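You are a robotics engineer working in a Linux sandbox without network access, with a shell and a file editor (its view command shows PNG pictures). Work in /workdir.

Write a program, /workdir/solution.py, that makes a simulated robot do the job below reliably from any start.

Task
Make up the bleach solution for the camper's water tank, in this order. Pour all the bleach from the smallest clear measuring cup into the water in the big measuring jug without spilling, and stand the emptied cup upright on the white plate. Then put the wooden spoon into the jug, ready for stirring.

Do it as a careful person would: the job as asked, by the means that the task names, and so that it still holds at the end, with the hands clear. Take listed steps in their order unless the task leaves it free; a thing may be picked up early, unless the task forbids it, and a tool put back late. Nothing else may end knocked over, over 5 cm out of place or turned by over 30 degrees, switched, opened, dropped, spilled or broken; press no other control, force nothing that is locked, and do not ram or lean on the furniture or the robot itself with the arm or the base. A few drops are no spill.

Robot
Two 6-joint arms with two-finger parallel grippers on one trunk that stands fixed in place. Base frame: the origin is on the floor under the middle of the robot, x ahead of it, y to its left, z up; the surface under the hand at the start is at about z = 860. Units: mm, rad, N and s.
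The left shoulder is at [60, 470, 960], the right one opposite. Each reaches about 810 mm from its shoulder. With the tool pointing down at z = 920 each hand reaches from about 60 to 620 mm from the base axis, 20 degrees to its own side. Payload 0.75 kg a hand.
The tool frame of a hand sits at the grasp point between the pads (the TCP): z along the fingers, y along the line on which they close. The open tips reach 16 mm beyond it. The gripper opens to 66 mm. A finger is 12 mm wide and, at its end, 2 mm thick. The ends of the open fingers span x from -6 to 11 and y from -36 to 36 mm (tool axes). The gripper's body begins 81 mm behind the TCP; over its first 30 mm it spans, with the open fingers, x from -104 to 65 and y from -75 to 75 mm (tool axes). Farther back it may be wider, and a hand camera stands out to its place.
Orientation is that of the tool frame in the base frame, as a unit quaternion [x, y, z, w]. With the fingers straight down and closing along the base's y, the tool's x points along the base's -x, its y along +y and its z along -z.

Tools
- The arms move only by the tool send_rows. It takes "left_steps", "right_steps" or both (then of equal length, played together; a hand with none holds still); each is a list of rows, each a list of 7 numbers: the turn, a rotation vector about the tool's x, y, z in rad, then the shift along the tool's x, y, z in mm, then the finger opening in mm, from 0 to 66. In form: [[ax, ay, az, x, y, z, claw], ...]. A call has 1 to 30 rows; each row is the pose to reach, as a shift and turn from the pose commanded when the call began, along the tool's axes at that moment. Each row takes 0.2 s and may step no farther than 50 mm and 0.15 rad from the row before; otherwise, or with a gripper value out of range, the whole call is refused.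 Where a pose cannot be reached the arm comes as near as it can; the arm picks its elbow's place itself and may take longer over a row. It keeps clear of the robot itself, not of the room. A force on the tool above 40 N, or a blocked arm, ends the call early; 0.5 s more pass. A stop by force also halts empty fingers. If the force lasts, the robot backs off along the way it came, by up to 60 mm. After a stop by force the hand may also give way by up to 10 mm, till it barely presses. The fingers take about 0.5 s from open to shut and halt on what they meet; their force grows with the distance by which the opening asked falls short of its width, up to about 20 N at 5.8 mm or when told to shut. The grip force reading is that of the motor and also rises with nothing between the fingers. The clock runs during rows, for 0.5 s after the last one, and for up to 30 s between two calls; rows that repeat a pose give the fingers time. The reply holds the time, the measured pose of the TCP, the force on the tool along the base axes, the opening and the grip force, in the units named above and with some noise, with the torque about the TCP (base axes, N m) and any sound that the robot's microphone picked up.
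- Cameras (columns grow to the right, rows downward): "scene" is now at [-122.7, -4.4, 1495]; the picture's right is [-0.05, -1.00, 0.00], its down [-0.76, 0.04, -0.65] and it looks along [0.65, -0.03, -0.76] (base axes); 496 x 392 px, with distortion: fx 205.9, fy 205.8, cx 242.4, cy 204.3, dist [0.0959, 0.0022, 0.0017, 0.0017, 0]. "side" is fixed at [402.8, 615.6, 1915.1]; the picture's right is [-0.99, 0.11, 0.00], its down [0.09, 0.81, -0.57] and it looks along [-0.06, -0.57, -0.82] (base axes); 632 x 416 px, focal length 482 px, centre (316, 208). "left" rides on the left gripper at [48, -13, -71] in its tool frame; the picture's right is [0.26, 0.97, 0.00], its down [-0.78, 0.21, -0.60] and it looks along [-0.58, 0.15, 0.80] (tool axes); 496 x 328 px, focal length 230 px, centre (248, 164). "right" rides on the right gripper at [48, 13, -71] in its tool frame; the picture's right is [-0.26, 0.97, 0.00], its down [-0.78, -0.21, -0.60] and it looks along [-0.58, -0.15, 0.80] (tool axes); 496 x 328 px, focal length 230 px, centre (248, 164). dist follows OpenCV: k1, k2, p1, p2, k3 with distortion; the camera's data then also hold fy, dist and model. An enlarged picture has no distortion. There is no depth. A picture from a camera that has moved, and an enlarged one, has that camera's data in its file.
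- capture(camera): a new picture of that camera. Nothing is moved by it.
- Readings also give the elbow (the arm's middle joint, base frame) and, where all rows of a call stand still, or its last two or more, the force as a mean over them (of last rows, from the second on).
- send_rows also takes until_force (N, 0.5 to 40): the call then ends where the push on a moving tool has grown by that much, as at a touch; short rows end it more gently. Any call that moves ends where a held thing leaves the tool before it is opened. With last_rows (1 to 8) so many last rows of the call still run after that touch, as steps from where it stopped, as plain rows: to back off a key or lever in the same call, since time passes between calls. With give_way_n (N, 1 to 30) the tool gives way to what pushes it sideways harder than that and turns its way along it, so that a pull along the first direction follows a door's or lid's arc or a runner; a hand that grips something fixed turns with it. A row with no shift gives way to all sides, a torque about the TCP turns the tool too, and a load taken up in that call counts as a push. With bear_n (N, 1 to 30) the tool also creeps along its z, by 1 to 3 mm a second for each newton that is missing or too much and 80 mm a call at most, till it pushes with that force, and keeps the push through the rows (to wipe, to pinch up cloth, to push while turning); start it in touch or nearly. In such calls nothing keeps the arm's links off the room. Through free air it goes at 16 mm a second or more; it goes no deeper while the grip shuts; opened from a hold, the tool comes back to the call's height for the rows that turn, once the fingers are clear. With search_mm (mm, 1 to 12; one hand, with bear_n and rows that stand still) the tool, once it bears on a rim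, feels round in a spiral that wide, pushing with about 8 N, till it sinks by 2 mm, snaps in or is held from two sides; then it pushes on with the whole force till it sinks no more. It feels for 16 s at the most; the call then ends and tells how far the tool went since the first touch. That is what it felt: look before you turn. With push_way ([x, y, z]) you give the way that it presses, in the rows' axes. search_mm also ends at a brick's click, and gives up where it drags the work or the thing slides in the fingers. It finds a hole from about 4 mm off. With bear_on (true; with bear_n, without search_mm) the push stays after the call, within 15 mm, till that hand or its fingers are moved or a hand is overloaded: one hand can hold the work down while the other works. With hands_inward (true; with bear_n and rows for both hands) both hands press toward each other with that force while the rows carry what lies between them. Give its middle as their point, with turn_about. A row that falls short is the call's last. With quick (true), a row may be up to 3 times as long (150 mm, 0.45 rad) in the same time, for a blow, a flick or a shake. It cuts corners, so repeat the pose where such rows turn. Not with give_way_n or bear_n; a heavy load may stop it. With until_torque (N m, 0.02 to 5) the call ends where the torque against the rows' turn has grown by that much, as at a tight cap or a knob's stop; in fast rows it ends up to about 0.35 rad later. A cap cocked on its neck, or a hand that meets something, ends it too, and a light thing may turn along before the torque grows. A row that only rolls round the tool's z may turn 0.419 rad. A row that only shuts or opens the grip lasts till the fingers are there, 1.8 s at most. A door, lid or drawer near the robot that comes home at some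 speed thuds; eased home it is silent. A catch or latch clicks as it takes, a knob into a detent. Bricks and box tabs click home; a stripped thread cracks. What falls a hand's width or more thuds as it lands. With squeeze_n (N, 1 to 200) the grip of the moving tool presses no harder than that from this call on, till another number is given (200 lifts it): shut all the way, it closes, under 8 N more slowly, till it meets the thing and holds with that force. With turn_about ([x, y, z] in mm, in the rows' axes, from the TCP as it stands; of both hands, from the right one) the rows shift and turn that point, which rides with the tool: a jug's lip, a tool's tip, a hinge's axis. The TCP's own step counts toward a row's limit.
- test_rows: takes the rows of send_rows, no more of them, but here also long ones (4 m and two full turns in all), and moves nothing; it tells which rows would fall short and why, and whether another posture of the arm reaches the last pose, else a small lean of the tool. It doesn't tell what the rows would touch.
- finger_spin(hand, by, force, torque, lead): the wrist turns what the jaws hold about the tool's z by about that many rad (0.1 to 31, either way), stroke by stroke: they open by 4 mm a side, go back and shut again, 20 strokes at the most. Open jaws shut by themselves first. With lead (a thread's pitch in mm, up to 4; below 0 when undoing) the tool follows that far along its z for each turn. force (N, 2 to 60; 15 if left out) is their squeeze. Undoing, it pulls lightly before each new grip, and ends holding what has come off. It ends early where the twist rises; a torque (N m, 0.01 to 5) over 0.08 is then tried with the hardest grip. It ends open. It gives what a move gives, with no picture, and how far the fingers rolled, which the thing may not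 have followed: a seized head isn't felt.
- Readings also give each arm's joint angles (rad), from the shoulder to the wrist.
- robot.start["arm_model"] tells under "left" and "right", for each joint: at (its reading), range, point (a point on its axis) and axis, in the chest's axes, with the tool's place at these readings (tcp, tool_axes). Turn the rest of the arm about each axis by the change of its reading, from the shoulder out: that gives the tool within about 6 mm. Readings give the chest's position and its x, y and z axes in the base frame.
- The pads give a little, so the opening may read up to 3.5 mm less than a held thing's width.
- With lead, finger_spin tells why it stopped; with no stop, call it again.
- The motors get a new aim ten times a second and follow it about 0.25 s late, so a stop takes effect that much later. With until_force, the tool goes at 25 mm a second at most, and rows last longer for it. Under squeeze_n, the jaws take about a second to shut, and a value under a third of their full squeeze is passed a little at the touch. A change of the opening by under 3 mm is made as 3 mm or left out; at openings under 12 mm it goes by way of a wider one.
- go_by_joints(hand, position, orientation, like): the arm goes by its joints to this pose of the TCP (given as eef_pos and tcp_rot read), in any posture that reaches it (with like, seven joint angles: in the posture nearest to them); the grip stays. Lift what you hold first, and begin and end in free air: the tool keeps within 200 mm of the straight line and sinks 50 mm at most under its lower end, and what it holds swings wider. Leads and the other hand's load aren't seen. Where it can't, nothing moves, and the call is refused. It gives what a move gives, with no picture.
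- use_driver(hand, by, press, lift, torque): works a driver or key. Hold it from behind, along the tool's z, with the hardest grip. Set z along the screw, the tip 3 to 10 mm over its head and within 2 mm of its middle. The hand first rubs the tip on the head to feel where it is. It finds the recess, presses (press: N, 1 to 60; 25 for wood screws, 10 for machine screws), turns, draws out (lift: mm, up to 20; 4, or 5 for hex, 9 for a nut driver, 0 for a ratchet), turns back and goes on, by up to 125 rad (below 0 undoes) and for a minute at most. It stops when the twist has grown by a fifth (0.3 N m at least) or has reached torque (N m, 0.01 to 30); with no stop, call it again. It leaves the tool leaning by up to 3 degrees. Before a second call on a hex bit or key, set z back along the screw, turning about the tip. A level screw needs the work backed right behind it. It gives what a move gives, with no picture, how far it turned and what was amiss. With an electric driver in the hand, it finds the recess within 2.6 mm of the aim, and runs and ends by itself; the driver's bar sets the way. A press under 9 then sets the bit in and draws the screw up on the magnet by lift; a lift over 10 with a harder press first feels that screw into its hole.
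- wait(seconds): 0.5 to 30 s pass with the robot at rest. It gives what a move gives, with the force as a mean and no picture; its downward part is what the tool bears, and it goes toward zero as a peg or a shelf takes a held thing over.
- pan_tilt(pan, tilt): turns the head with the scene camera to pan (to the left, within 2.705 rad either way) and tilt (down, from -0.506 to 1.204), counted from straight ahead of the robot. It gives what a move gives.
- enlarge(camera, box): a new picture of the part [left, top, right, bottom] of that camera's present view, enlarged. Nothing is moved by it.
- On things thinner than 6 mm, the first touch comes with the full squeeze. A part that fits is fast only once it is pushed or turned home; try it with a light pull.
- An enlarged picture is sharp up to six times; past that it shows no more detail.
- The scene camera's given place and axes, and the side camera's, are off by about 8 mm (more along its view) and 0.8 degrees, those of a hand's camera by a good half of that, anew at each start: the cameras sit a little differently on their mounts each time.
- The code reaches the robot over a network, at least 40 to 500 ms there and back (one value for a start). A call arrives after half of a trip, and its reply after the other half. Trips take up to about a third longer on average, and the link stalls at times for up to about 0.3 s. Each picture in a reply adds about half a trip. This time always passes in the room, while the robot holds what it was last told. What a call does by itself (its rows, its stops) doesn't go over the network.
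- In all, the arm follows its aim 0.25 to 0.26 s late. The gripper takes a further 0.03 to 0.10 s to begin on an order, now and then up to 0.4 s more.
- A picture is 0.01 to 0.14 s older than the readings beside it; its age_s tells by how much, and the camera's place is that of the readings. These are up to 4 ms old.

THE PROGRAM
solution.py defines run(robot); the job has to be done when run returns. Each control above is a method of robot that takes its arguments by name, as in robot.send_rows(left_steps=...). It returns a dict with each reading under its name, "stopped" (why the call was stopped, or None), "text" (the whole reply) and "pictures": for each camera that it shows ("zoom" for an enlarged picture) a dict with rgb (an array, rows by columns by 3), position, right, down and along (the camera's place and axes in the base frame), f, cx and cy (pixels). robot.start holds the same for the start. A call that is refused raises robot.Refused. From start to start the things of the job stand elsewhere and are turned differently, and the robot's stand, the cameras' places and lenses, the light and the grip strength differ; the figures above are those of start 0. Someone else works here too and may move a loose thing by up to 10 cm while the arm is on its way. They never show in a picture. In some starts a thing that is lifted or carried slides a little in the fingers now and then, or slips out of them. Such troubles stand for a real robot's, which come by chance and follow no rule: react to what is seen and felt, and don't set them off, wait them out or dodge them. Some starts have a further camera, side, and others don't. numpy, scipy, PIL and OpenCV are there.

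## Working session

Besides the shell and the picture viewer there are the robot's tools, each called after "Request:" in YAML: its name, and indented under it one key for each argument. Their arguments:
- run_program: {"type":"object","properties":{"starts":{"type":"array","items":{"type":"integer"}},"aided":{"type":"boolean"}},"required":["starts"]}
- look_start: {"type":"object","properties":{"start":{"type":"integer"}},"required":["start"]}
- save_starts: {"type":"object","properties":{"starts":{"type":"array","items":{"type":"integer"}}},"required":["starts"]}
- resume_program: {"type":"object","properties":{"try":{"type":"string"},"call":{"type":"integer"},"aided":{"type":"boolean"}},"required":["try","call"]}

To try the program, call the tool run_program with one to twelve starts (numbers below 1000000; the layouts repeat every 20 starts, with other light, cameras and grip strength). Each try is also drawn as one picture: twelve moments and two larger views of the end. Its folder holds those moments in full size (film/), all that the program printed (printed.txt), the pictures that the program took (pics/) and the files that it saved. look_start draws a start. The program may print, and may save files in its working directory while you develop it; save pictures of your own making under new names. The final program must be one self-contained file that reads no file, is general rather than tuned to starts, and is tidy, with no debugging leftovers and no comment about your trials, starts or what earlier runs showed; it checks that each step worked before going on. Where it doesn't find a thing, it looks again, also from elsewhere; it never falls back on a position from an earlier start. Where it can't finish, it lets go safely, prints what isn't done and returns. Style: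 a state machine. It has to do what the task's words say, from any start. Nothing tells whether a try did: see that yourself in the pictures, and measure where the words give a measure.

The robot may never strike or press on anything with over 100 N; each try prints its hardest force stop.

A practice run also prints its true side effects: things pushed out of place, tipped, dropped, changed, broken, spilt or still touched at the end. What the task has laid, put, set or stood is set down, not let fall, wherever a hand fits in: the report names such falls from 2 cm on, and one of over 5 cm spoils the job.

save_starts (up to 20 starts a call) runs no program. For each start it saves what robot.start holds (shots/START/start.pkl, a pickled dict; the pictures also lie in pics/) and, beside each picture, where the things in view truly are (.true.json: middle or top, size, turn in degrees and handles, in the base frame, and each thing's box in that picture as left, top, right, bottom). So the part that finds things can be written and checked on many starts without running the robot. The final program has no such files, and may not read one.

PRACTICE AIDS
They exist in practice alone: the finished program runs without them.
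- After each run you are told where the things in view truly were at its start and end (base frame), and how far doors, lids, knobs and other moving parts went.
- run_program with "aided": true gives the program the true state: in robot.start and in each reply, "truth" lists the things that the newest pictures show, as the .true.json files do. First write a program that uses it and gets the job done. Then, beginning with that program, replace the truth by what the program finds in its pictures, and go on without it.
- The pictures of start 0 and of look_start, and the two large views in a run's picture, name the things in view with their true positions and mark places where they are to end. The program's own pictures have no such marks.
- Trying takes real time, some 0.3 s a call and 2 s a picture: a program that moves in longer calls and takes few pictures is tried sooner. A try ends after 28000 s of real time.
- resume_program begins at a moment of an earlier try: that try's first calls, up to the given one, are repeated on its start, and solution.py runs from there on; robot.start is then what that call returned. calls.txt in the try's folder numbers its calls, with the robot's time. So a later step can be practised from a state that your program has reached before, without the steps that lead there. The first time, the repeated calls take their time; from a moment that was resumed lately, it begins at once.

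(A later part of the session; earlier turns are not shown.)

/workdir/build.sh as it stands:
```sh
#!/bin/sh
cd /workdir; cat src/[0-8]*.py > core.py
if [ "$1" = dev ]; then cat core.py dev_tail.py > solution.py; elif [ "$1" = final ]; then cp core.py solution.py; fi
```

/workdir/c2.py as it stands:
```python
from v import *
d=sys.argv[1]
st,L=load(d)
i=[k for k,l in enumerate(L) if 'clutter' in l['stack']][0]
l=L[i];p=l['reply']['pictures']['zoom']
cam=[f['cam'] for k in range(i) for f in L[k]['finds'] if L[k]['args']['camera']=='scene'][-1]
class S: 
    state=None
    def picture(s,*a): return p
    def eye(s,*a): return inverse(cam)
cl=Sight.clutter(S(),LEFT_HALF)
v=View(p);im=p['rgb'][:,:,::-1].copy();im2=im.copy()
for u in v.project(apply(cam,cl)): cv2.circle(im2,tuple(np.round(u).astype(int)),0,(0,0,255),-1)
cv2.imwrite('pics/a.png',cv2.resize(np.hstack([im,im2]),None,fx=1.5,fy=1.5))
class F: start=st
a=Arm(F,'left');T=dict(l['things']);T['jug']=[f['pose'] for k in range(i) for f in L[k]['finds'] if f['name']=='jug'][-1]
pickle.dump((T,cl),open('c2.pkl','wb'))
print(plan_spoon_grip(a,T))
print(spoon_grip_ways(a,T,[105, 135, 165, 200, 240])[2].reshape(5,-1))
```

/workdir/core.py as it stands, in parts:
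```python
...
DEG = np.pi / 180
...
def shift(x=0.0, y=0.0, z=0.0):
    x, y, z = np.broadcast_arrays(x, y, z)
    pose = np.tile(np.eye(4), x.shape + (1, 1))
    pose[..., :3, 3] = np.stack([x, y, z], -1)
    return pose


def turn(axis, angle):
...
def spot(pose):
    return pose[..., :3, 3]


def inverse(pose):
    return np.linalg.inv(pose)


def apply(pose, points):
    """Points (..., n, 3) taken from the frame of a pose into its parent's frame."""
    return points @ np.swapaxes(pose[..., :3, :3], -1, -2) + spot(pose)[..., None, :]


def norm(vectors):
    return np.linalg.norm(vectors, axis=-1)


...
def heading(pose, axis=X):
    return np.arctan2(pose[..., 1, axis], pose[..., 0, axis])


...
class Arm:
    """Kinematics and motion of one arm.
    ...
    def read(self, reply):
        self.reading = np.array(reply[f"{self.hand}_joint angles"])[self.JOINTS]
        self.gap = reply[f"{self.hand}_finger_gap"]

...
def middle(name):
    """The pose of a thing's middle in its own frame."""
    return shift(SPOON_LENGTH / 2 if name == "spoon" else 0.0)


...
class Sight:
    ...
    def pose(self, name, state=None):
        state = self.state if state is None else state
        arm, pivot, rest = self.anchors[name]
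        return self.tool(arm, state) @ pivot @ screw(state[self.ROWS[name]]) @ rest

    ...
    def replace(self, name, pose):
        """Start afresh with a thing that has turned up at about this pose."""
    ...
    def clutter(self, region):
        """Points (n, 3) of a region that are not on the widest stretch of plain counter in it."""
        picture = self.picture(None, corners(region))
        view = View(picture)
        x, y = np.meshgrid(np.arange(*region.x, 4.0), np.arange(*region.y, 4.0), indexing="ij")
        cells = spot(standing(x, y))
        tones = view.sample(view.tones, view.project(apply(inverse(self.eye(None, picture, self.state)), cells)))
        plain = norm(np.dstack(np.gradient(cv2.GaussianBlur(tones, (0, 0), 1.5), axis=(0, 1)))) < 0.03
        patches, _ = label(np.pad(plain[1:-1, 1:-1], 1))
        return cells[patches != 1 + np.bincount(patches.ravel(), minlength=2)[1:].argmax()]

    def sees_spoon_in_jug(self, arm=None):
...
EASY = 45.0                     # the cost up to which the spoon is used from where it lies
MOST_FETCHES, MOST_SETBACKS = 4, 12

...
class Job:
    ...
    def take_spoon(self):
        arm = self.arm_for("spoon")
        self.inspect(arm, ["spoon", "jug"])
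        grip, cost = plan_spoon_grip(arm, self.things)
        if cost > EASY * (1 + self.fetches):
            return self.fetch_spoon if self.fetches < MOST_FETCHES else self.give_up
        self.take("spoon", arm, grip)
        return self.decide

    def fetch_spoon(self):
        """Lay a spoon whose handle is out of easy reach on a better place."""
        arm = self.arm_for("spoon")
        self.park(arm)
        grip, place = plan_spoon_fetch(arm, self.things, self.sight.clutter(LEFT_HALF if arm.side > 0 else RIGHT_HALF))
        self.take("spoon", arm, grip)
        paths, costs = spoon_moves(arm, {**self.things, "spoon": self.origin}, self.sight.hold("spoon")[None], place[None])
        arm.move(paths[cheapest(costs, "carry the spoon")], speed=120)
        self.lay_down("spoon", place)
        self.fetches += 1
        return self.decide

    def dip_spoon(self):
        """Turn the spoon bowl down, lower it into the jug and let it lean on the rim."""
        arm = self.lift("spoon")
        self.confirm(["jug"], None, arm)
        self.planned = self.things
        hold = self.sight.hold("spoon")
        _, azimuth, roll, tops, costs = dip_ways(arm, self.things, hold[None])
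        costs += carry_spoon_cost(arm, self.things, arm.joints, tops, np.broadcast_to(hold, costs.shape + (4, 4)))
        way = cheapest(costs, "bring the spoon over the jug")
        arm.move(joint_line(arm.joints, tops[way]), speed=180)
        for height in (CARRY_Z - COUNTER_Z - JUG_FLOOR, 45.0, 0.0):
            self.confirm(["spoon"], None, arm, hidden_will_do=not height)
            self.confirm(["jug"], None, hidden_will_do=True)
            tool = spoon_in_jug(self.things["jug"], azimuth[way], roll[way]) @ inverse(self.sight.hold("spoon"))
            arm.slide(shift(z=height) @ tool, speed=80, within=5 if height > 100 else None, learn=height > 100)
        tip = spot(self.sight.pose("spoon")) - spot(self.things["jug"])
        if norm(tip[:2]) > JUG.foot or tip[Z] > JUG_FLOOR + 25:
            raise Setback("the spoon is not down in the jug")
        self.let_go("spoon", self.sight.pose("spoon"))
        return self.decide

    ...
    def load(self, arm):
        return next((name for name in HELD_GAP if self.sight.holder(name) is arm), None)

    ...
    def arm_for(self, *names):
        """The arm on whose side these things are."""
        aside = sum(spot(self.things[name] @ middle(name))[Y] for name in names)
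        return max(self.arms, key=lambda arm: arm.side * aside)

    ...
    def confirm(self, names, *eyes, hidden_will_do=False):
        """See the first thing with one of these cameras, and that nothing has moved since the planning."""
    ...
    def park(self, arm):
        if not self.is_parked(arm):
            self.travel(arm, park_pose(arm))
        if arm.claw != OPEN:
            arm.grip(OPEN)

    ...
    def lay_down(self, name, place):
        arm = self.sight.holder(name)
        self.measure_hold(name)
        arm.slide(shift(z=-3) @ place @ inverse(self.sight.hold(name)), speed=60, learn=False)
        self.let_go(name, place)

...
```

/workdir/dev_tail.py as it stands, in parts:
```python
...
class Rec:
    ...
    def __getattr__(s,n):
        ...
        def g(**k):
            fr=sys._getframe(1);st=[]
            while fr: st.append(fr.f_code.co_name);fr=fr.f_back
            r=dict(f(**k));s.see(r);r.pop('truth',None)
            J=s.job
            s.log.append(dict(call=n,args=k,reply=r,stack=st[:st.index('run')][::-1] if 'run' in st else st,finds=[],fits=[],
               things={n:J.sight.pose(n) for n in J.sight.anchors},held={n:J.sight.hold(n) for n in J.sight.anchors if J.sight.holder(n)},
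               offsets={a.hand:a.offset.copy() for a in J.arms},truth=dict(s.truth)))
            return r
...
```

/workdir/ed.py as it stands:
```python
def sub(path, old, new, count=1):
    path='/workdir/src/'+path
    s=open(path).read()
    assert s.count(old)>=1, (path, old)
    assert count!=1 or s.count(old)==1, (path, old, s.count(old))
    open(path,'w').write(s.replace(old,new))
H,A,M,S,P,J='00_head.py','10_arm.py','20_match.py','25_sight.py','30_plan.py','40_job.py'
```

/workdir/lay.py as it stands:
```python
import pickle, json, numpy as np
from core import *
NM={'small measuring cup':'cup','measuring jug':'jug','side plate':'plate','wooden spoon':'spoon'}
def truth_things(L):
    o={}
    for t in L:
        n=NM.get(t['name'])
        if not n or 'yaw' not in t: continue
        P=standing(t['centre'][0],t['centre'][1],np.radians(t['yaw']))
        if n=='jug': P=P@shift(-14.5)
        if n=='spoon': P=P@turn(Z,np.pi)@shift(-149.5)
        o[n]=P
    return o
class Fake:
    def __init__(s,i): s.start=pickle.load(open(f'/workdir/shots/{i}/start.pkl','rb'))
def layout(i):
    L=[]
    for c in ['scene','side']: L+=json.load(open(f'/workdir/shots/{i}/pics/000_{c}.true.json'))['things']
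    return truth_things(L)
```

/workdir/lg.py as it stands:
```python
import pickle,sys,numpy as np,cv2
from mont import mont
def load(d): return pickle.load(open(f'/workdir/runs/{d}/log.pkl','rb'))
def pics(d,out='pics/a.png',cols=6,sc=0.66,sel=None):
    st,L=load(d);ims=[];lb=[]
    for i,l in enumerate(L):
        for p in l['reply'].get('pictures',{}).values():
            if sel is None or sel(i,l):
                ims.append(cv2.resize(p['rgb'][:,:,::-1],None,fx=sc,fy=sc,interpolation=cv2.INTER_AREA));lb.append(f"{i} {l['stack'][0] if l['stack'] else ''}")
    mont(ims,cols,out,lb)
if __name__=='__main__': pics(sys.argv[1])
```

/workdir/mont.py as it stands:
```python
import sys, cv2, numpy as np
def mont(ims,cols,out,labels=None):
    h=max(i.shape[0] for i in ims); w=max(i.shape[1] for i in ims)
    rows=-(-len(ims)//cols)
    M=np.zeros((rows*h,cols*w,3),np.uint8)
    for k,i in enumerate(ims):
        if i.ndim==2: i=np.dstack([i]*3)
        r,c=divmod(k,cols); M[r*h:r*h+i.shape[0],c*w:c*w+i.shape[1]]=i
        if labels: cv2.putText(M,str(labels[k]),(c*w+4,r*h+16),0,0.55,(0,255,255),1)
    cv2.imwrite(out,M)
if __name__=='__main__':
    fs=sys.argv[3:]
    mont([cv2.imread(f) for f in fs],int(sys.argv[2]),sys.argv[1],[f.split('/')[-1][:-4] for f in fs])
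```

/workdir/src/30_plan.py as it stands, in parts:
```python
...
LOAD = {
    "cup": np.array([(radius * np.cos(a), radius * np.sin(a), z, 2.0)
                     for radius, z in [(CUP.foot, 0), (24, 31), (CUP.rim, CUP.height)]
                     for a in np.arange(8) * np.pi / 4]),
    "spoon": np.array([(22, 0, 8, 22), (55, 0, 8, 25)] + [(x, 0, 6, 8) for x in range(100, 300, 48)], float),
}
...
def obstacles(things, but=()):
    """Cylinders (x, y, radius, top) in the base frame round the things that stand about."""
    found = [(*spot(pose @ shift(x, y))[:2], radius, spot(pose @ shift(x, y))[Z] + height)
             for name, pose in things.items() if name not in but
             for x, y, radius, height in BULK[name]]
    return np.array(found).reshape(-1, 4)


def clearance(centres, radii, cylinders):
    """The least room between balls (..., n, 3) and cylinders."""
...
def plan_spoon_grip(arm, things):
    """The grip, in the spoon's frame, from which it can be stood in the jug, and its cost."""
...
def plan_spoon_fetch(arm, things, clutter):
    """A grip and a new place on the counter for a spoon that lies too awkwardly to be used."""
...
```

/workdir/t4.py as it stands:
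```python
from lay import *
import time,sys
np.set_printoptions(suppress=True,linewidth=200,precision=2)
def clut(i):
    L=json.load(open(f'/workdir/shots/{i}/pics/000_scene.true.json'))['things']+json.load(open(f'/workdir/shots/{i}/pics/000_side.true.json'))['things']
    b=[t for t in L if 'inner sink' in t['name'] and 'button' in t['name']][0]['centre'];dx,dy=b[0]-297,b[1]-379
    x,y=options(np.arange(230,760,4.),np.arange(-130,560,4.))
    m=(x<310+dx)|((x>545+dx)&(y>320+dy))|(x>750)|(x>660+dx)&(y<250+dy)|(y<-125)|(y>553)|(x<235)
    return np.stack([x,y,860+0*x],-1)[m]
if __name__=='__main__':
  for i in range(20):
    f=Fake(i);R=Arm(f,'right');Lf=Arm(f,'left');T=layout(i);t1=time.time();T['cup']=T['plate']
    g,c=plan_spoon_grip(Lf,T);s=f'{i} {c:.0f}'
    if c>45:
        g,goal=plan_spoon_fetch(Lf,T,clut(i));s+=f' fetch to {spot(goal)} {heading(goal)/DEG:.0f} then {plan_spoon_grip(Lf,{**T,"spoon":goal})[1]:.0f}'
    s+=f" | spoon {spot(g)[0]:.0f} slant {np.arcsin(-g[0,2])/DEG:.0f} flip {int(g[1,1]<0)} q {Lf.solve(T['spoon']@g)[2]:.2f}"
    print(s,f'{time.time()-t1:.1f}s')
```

View /workdir/pics/a.png

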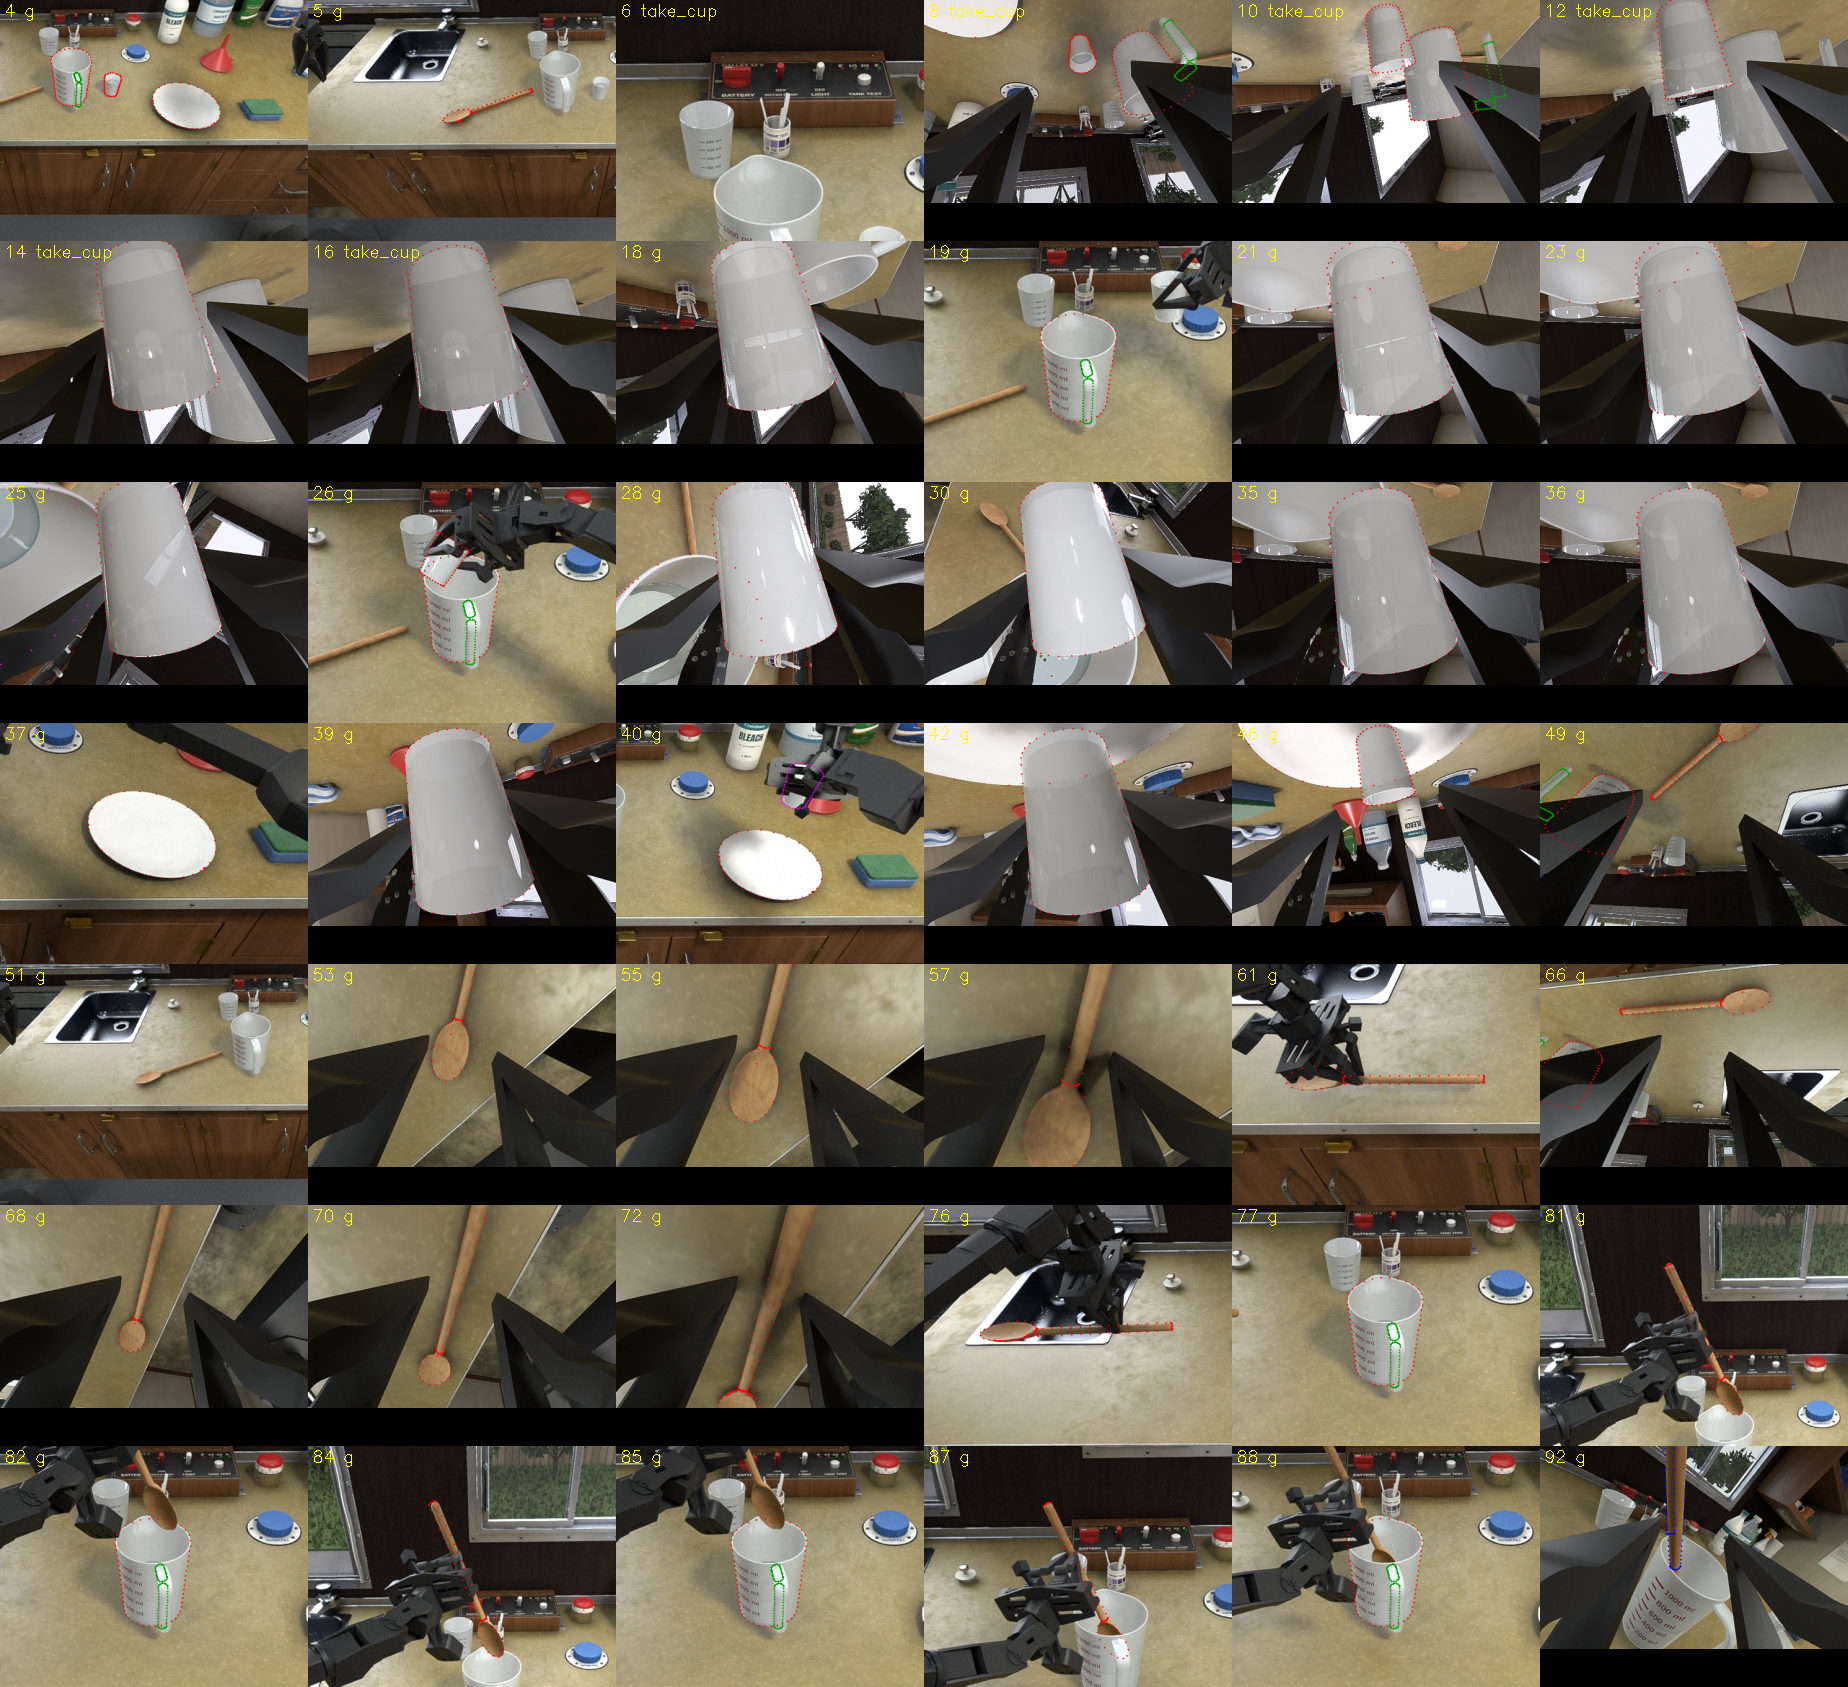

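```bash
cd /workdir && sed -i "s/stack=st\[:st.index('run')\]\[::-1\] if 'run' in st else st/stack=[n for n in st[:st.index('run')][::-1] if n!='g']/" dev_tail.py && sed -i "s/^def load(d): return pickle.load(open(f'\/workdir\/runs\/{d}\/log.pkl','rb'))/def load(d):\n    st,L=pickle.load(open(f'\/workdir\/runs\/{d}\/log.pkl','rb'))\n    for l in L: l['stack']=[n for n in l['stack'] if n!='g'] or ['-']\n    return st,L/" lg.py && for s in 13 14 17; do python v.py 009_start$s | grep -E "dip_spoon|check_spoon|fetch|end " | cut -c1-160; echo; done
```

```text
71 dip_spoon s  | spoon seen 0.85/508 te[ 2. -3.  1.] h[ 1.  0. 12.] 3/3
72 dip_spoon s  | jug seen 0.93/503 e[-2. -0.  0.] 1
75 dip_spoon s  | spoon hidden 0.41/161 te[  1. -12.  -4.] h[ 1.  0. 12.] 100/105
76 dip_spoon l  | spoon seen 0.65/389 te[ -5. -12.  -7.] h[ 2.  1. 12.] 106/105
77 dip_spoon s  | jug seen 0.96/152 e[-2. -0.  0.] 1
80 dip_spoon s  | spoon hidden 0.68/109 te[ -6. -11.  -7.] h[ 2.  1. 12.] 100/99
81 dip_spoon l  | spoon seen 0.65/384 te[ -5. -10.  -5.] h[ 0.  0. 12.] 101/99
82 dip_spoon s  | jug seen 0.87/234 e[-1. -0.  0.] 1
84 dip_spoon s  | spoon hidden 0.46/154 te[ -8. -10.  -8.] h[ 0.  0. 12.] 100/97
85 dip_spoon l  | spoon seen 0.75/313 te[-7. -9. -8.] h[-0.  1. 12.] 100/97
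86 dip_spoon s  | jug seen 0.91/119 e[-2. -0.  0.] 1
90 check_spoon l  end 0.68/176
94 check_spoon s  | jug seen 0.91/479 e[-2. -0.  0.] 1

57 dip_spoon s  | spoon seen 0.88/553 te[ 0.  4. -0.] h[-2.  0. 10.] 7/1
58 dip_spoon s  | jug seen 0.85/511 e[ 1. -1.  0.] 1
60 dip_spoon s  | spoon seen 0.80/451 te[2. 4. 1.] h[-4. -0. 10.] 92/94
61 dip_spoon s  | jug seen 0.84/491 e[ 3. -2.  0.] 1
63 dip_spoon s  | spoon seen 0.81/461 te[ 1.  4. -0.] h[-4. -0. 10.] 92/94
64 dip_spoon s  | jug seen 0.84/484 e[ 4. -2.  0.] 1
66 dip_spoon s  | spoon seen 0.76/356 te[1. 4. 2.] h[-3. -0.  9.] 93/95
67 dip_spoon s  | jug seen 0.83/491 e[ 4. -2.  0.] 1
71 check_spoon l  end 0.65/231 end 0.85/208
75 check_spoon s  | jug seen 0.84/483 e[ 3. -2.  0.] -3

51 fetch_spoon s 
53 fetch_spoon l  | spoon seen 0.80/369 e[-4.  2. -0.] 0 | jug hidden 0.00/0 e[-2.  1.  1.] 2
55 fetch_spoon l  | spoon seen 0.82/366 e[-1.  0. -0.] 0
57 fetch_spoon l  | spoon seen 0.79/305 e[ 1. -0. -0.] 0
61 fetch_spoon s  | spoon seen 0.91/432 te[-3. -0. -2.] h[95.  1. 35.] 3/2
76 dip_spoon s  | spoon seen 0.86/564 te[-5. -2.  1.] h[-2. -0. 10.] 2/4
77 dip_spoon s  | jug seen 0.81/510 e[ 1. -0.  1.] -2
81 dip_spoon s  | spoon seen 0.62/442 te[-0.  1.  1.] h[-4.  0. 10.] 102/99
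82 dip_spoon s  | jug seen 0.80/409 e[ 0. -0.  1.] -2
84 dip_spoon s  | spoon seen 0.61/426 te[ 3.  2. -1.] h[-3. -0. 10.] 100/97
85 dip_spoon s  | jug seen 0.84/470 e[ 0. -1.  1.] -2
87 dip_spoon s  | spoon seen 0.56/333 te[ 4.  4. -1.] h[-5. -0. 10.] 100/98
88 dip_spoon s  | jug seen 0.79/356 e[ 0. -1.  1.] -2
92 check_spoon l  end 0.41/257 end 0.68/178
96 check_spoon s  | jug seen 0.80/489 e[ 1. -1.  1.] -2
```

```bash
cd /workdir && python c2.py 009_start11 >/dev/null; cp pics/a.png pics/b.png
```

```text
(no output)
```

View /workdir/pics/b.png

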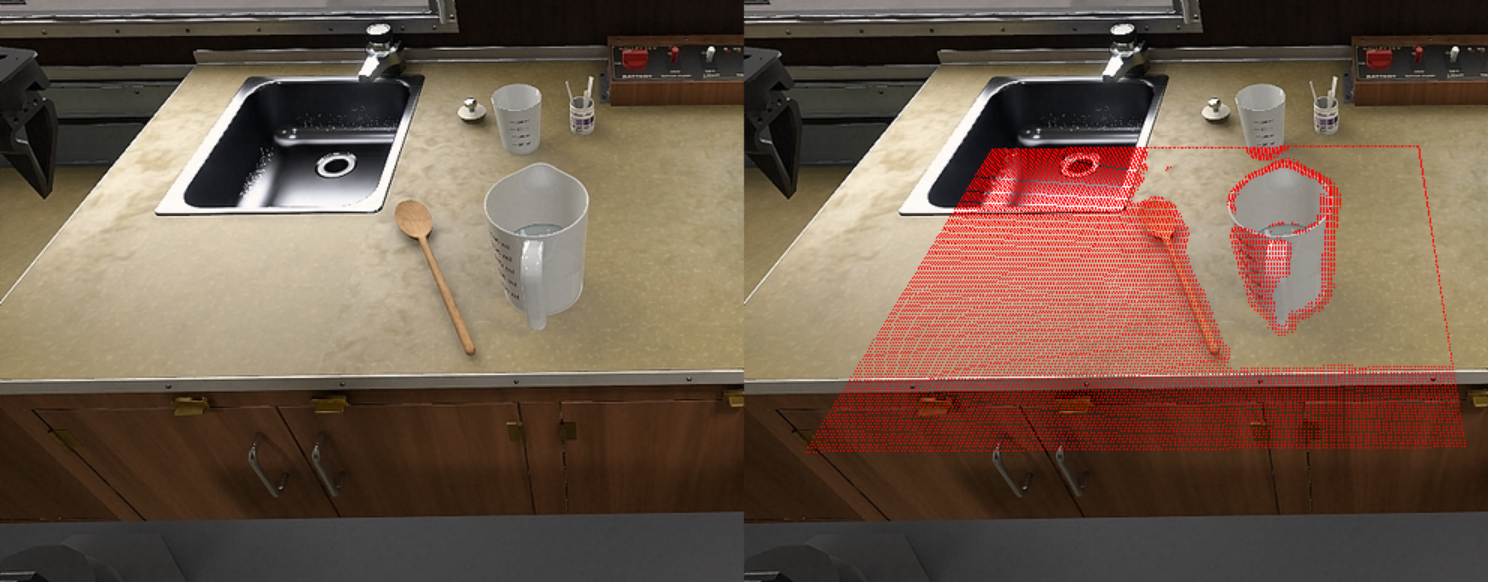

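```bash
cd /workdir && cat > e2.py <<'EOF'
from ed import *
sub(S,'''        """Points (n, 3) of a region that are not on the widest stretch of plain counter in it."""
''','''        """Points (n, 3) of a region that are not on the stretch of plain counter round the spoon."""
''')
sub(S,'''        patches, _ = label(np.pad(plain[1:-1, 1:-1], 1))
        return cells[patches != 1 + np.bincount(patches.ravel(), minlength=2)[1:].argmax()]
''','''        bridge = norm(cells - spot(self.pose("spoon") @ middle("spoon"))) < 30
        patches, _ = label(np.pad((plain | bridge)[1:-1, 1:-1], 1))
        return cells[~np.isin(patches, patches[bridge & (patches > 0)])]
''')
sub(J,'''        arm = self.arm_for("spoon")
        self.park(arm)
''','''        self.fetches += 1
        arm = self.arm_for("spoon")
        self.park(arm)
''')
sub(J,'''        self.lay_down("spoon", place)
        self.fetches += 1
''','''        self.lay_down("spoon", place)
''')
sub(J,'MOST_FETCHES, MOST_SETBACKS = 4, 12','MOST_FETCHES, MOST_SETBACKS = 5, 12')
sub(J,'''            self.confirm(["spoon"], None, arm, hidden_will_do=not height)''','''            self.confirm(["spoon", "jug"], None, arm, hidden_will_do=not height)''')
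EOF
python e2.py; ./build.sh dev
sed -i 's/    def picture(s,\*a): return p/    def picture(s,*a): return p\n    def pose(s,n): return l["things"][n]/' c2.py; cat >> c2.py <<'EOF'
g,goal=plan_spoon_fetch(a,T,cl);print(spot(g),spot(goal),heading(goal)/DEG)
EOF
python c2.py 009_start11
cat > t6.py <<'EOF'
from t4 import *
from multiprocessing import Pool
def one(k):
    i=k%20;rng=np.random.default_rng(k);f=Fake(i);Lf=Arm(f,'left');R=Arm(f,'right');T=layout(i);T['cup']=T['plate'];cl=clut(i);tree=cKDTree(cl)
    for _ in range(300):
        a=rng.uniform(0,6.28);r=rng.uniform(50,100)
        S=shift(r*np.cos(a),r*np.sin(a))@T['spoon']@middle('spoon')@turn(Z,rng.uniform(-10,10)*DEG)@inverse(middle('spoon'))
        pts=apply(S,LOAD['spoon'][:,:3])
        if (tree.query(pts)[0]-LOAD['spoon'][:,3]).min()>-4 and clearance(pts,LOAD['spoon'][:,3],obstacles(T,but=['spoon']))>10: break
    else: return k,'nomove'
    T['spoon']=S;t1=time.time()
    arm=Lf if spot(S@middle('spoon'))[Y]>0 else R
    try:
        g,c=plan_spoon_grip(arm,T)
        if c<=45: return k,'direct'
        g,goal=plan_spoon_fetch(arm,T,cl);c2=plan_spoon_grip(arm,{**T,"spoon":goal})[1]
        return k,('fetch' if c2<90 else f'fetch but {c2:.0f}')
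    except Setback as e: return k,f'FAIL {arm.hand} c={c:.0f} {e} spoon {spot(S@middle("spoon"))[:2].round()} {heading(S)/DEG:.0f} jug {spot(T["jug"])[:2].round()}'
if __name__=='__main__':
    from collections import Counter
    R=Pool(2).map(one,range(300));print(Counter(r[1].split()[0] for r in R))
    for k,s in R:
        if ' ' in s: print(k,k%20,s)
EOF
OMP_NUM_THREADS=1 OPENBLAS_NUM_THREADS=1 python t6.py
```

```text
(None, inf)
[[inf inf inf inf inf inf 19. 32.  7. 16. inf inf]
 [inf inf inf inf inf inf  5. 16. inf inf inf inf]
 [inf inf inf inf 42. 54. inf inf inf inf inf inf]
 [inf inf inf inf inf inf inf inf inf inf inf inf]
 [inf inf inf inf inf inf inf inf inf inf inf inf]]
[135.   0.  12.] [533. 404. 860.] -120.00000000000001multiprocessing.pool.RemoteTraceback: 
"""
Traceback (most recent call last):
  File "/workdir/t6.py", line 4, in one
    i=k%20;rng=np.random.default_rng(k);f=Fake(i);Lf=Arm(f,'left');R=Arm(f,'right');T=layout(i);T['cup']=T['plate'];cl=clut(i);tree=cKDTree(cl)
                                                                                                                       ~~~~^^^
  File "/workdir/t4.py", line 6, in clut
    b=[t for t in L if 'inner sink' in t['name'] and 'button' in t['name']][0]['centre'];dx,dy=b[0]-297,b[1]-379
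      ~~~~~~~~~~~~~~~~~~~~~~~~~~~~~~~~~~~~~~~~~~~~~~~~~~~~~~~~~~~~~~~~~~~~~^^^
IndexError: list index out of range
"""

The above exception was the direct cause of the following exception:

Traceback (most recent call last):
  File "/workdir/t6.py", line 21, in <module>
    R=Pool(2).map(one,range(300));print(Counter(r[1].split()[0] for r in R))
IndexError: list index out of range
```

```bash
cd /workdir && python - <<'EOF'
import json
for i in range(20):
    L=json.load(open(f'/workdir/shots/{i}/pics/000_scene.true.json'))['things']
    import glob
    for f in glob.glob(f'/workdir/shots/{i}/pics/*.true.json'): L+=json.load(open(f))['things']
    print(i,{t['name'][:10]:[round(c) for c in t['centre'][:2]] for t in L if 'turn button' in t['name'] or t['name']=='sponge'})
EOF
```

```text
0 {'outer sink': [297, 551], 'inner sink': [297, 379], 'pump cupbo': [296, -134], 'tank cupbo': [296, -306]}
1 {'sponge': [430, -600], 'inner sink': [347, 429], 'outer sink': [347, 601], 'tank cupbo': [347, -256]}
2 {'sponge': [430, -600], 'inner sink': [347, 429], 'outer sink': [347, 601], 'tank cupbo': [347, -256]}
3 {'sponge': [330, -600], 'inner sink': [247, 429], 'outer sink': [247, 601], 'tank cupbo': [247, -256]}
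4 {'sponge': [480, -600], 'inner sink': [397, 429], 'outer sink': [397, 601], 'tank cupbo': [397, -256]}
5 {'sponge': [480, -600], 'inner sink': [397, 429], 'outer sink': [397, 601], 'tank cupbo': [397, -256]}
6 {'outer sink': [247, 501], 'inner sink': [247, 329], 'pump cupbo': [247, -184]}
7 {'sponge': [430, -600], 'tank cupbo': [347, -256]}
8 {'sponge': [430, -600], 'inner sink': [347, 429], 'outer sink': [347, 601], 'tank cupbo': [347, -256]}
9 {'sponge': [430, -600], 'inner sink': [347, 429], 'outer sink': [347, 601], 'tank cupbo': [347, -256]}
10 {'sponge': [430, -600], 'tank cupbo': [347, -256]}
11 {'outer sink': [347, 501], 'sponge': [430, -700], 'tank cupbo': [347, -356], 'inner sink': [347, 329]}
12 {'inner sink': [297, 429], 'outer sink': [297, 601], 'tank cupbo': [296, -256]}
13 {'inner sink': [297, 429], 'outer sink': [297, 601], 'tank cupbo': [296, -256]}
14 {'sponge': [480, -550], 'inner sink': [397, 479], 'outer sink': [397, 651]}
15 {'inner sink': [347, 429], 'outer sink': [347, 601], 'tank cupbo': [347, -256]}
16 {'outer sink': [347, 501], 'sponge': [430, -700], 'tank cupbo': [347, -356], 'inner sink': [347, 329]}
17 {'sponge': [480, -600], 'inner sink': [397, 429], 'outer sink': [397, 601], 'tank cupbo': [397, -256]}
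18 {'sponge': [430, -550], 'inner sink': [347, 479], 'outer sink': [347, 651]}
19 {'sponge': [380, -550], 'inner sink': [297, 479], 'outer sink': [297, 651]}
```

```bash
cd /workdir && python - <<'EOF'
s=open('t4.py').read()
s=s.replace("b=[t for t in L if 'inner sink' in t['name'] and 'button' in t['name']][0]['centre']","b=([t['centre'] for t in L if 'inner sink' in t['name'] and 'button' in t['name']]+[[347,429]])[0]")
open('t4.py','w').write(s)
EOF
time OMP_NUM_THREADS=1 OPENBLAS_NUM_THREADS=1 python t6.py
```

```text
Counter({'direct': 203, 'fetch': 91, 'FAIL': 6})
9 9 FAIL left c=inf there is no clear way to take the spoon spoon [615. 227.] 15 jug [550. 100.]
69 9 FAIL left c=inf there is no clear way to take the spoon spoon [608. 203.] -5 jug [550. 100.]
84 4 FAIL left c=49 there is no clear way to take the spoon spoon [566. 206.] 166 jug [496. 102.]
124 4 FAIL left c=inf there is no clear way to take the spoon spoon [596. 213.] 170 jug [496. 102.]
269 9 FAIL left c=inf there is no clear way to take the spoon spoon [565. 186.] 12 jug [550. 100.]
289 9 FAIL left c=inf there is no clear way to take the spoon spoon [554. 178.] 1 jug [550. 100.]
real	1m12.957s
user	2m18.553s
sys	0m4.128s
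```

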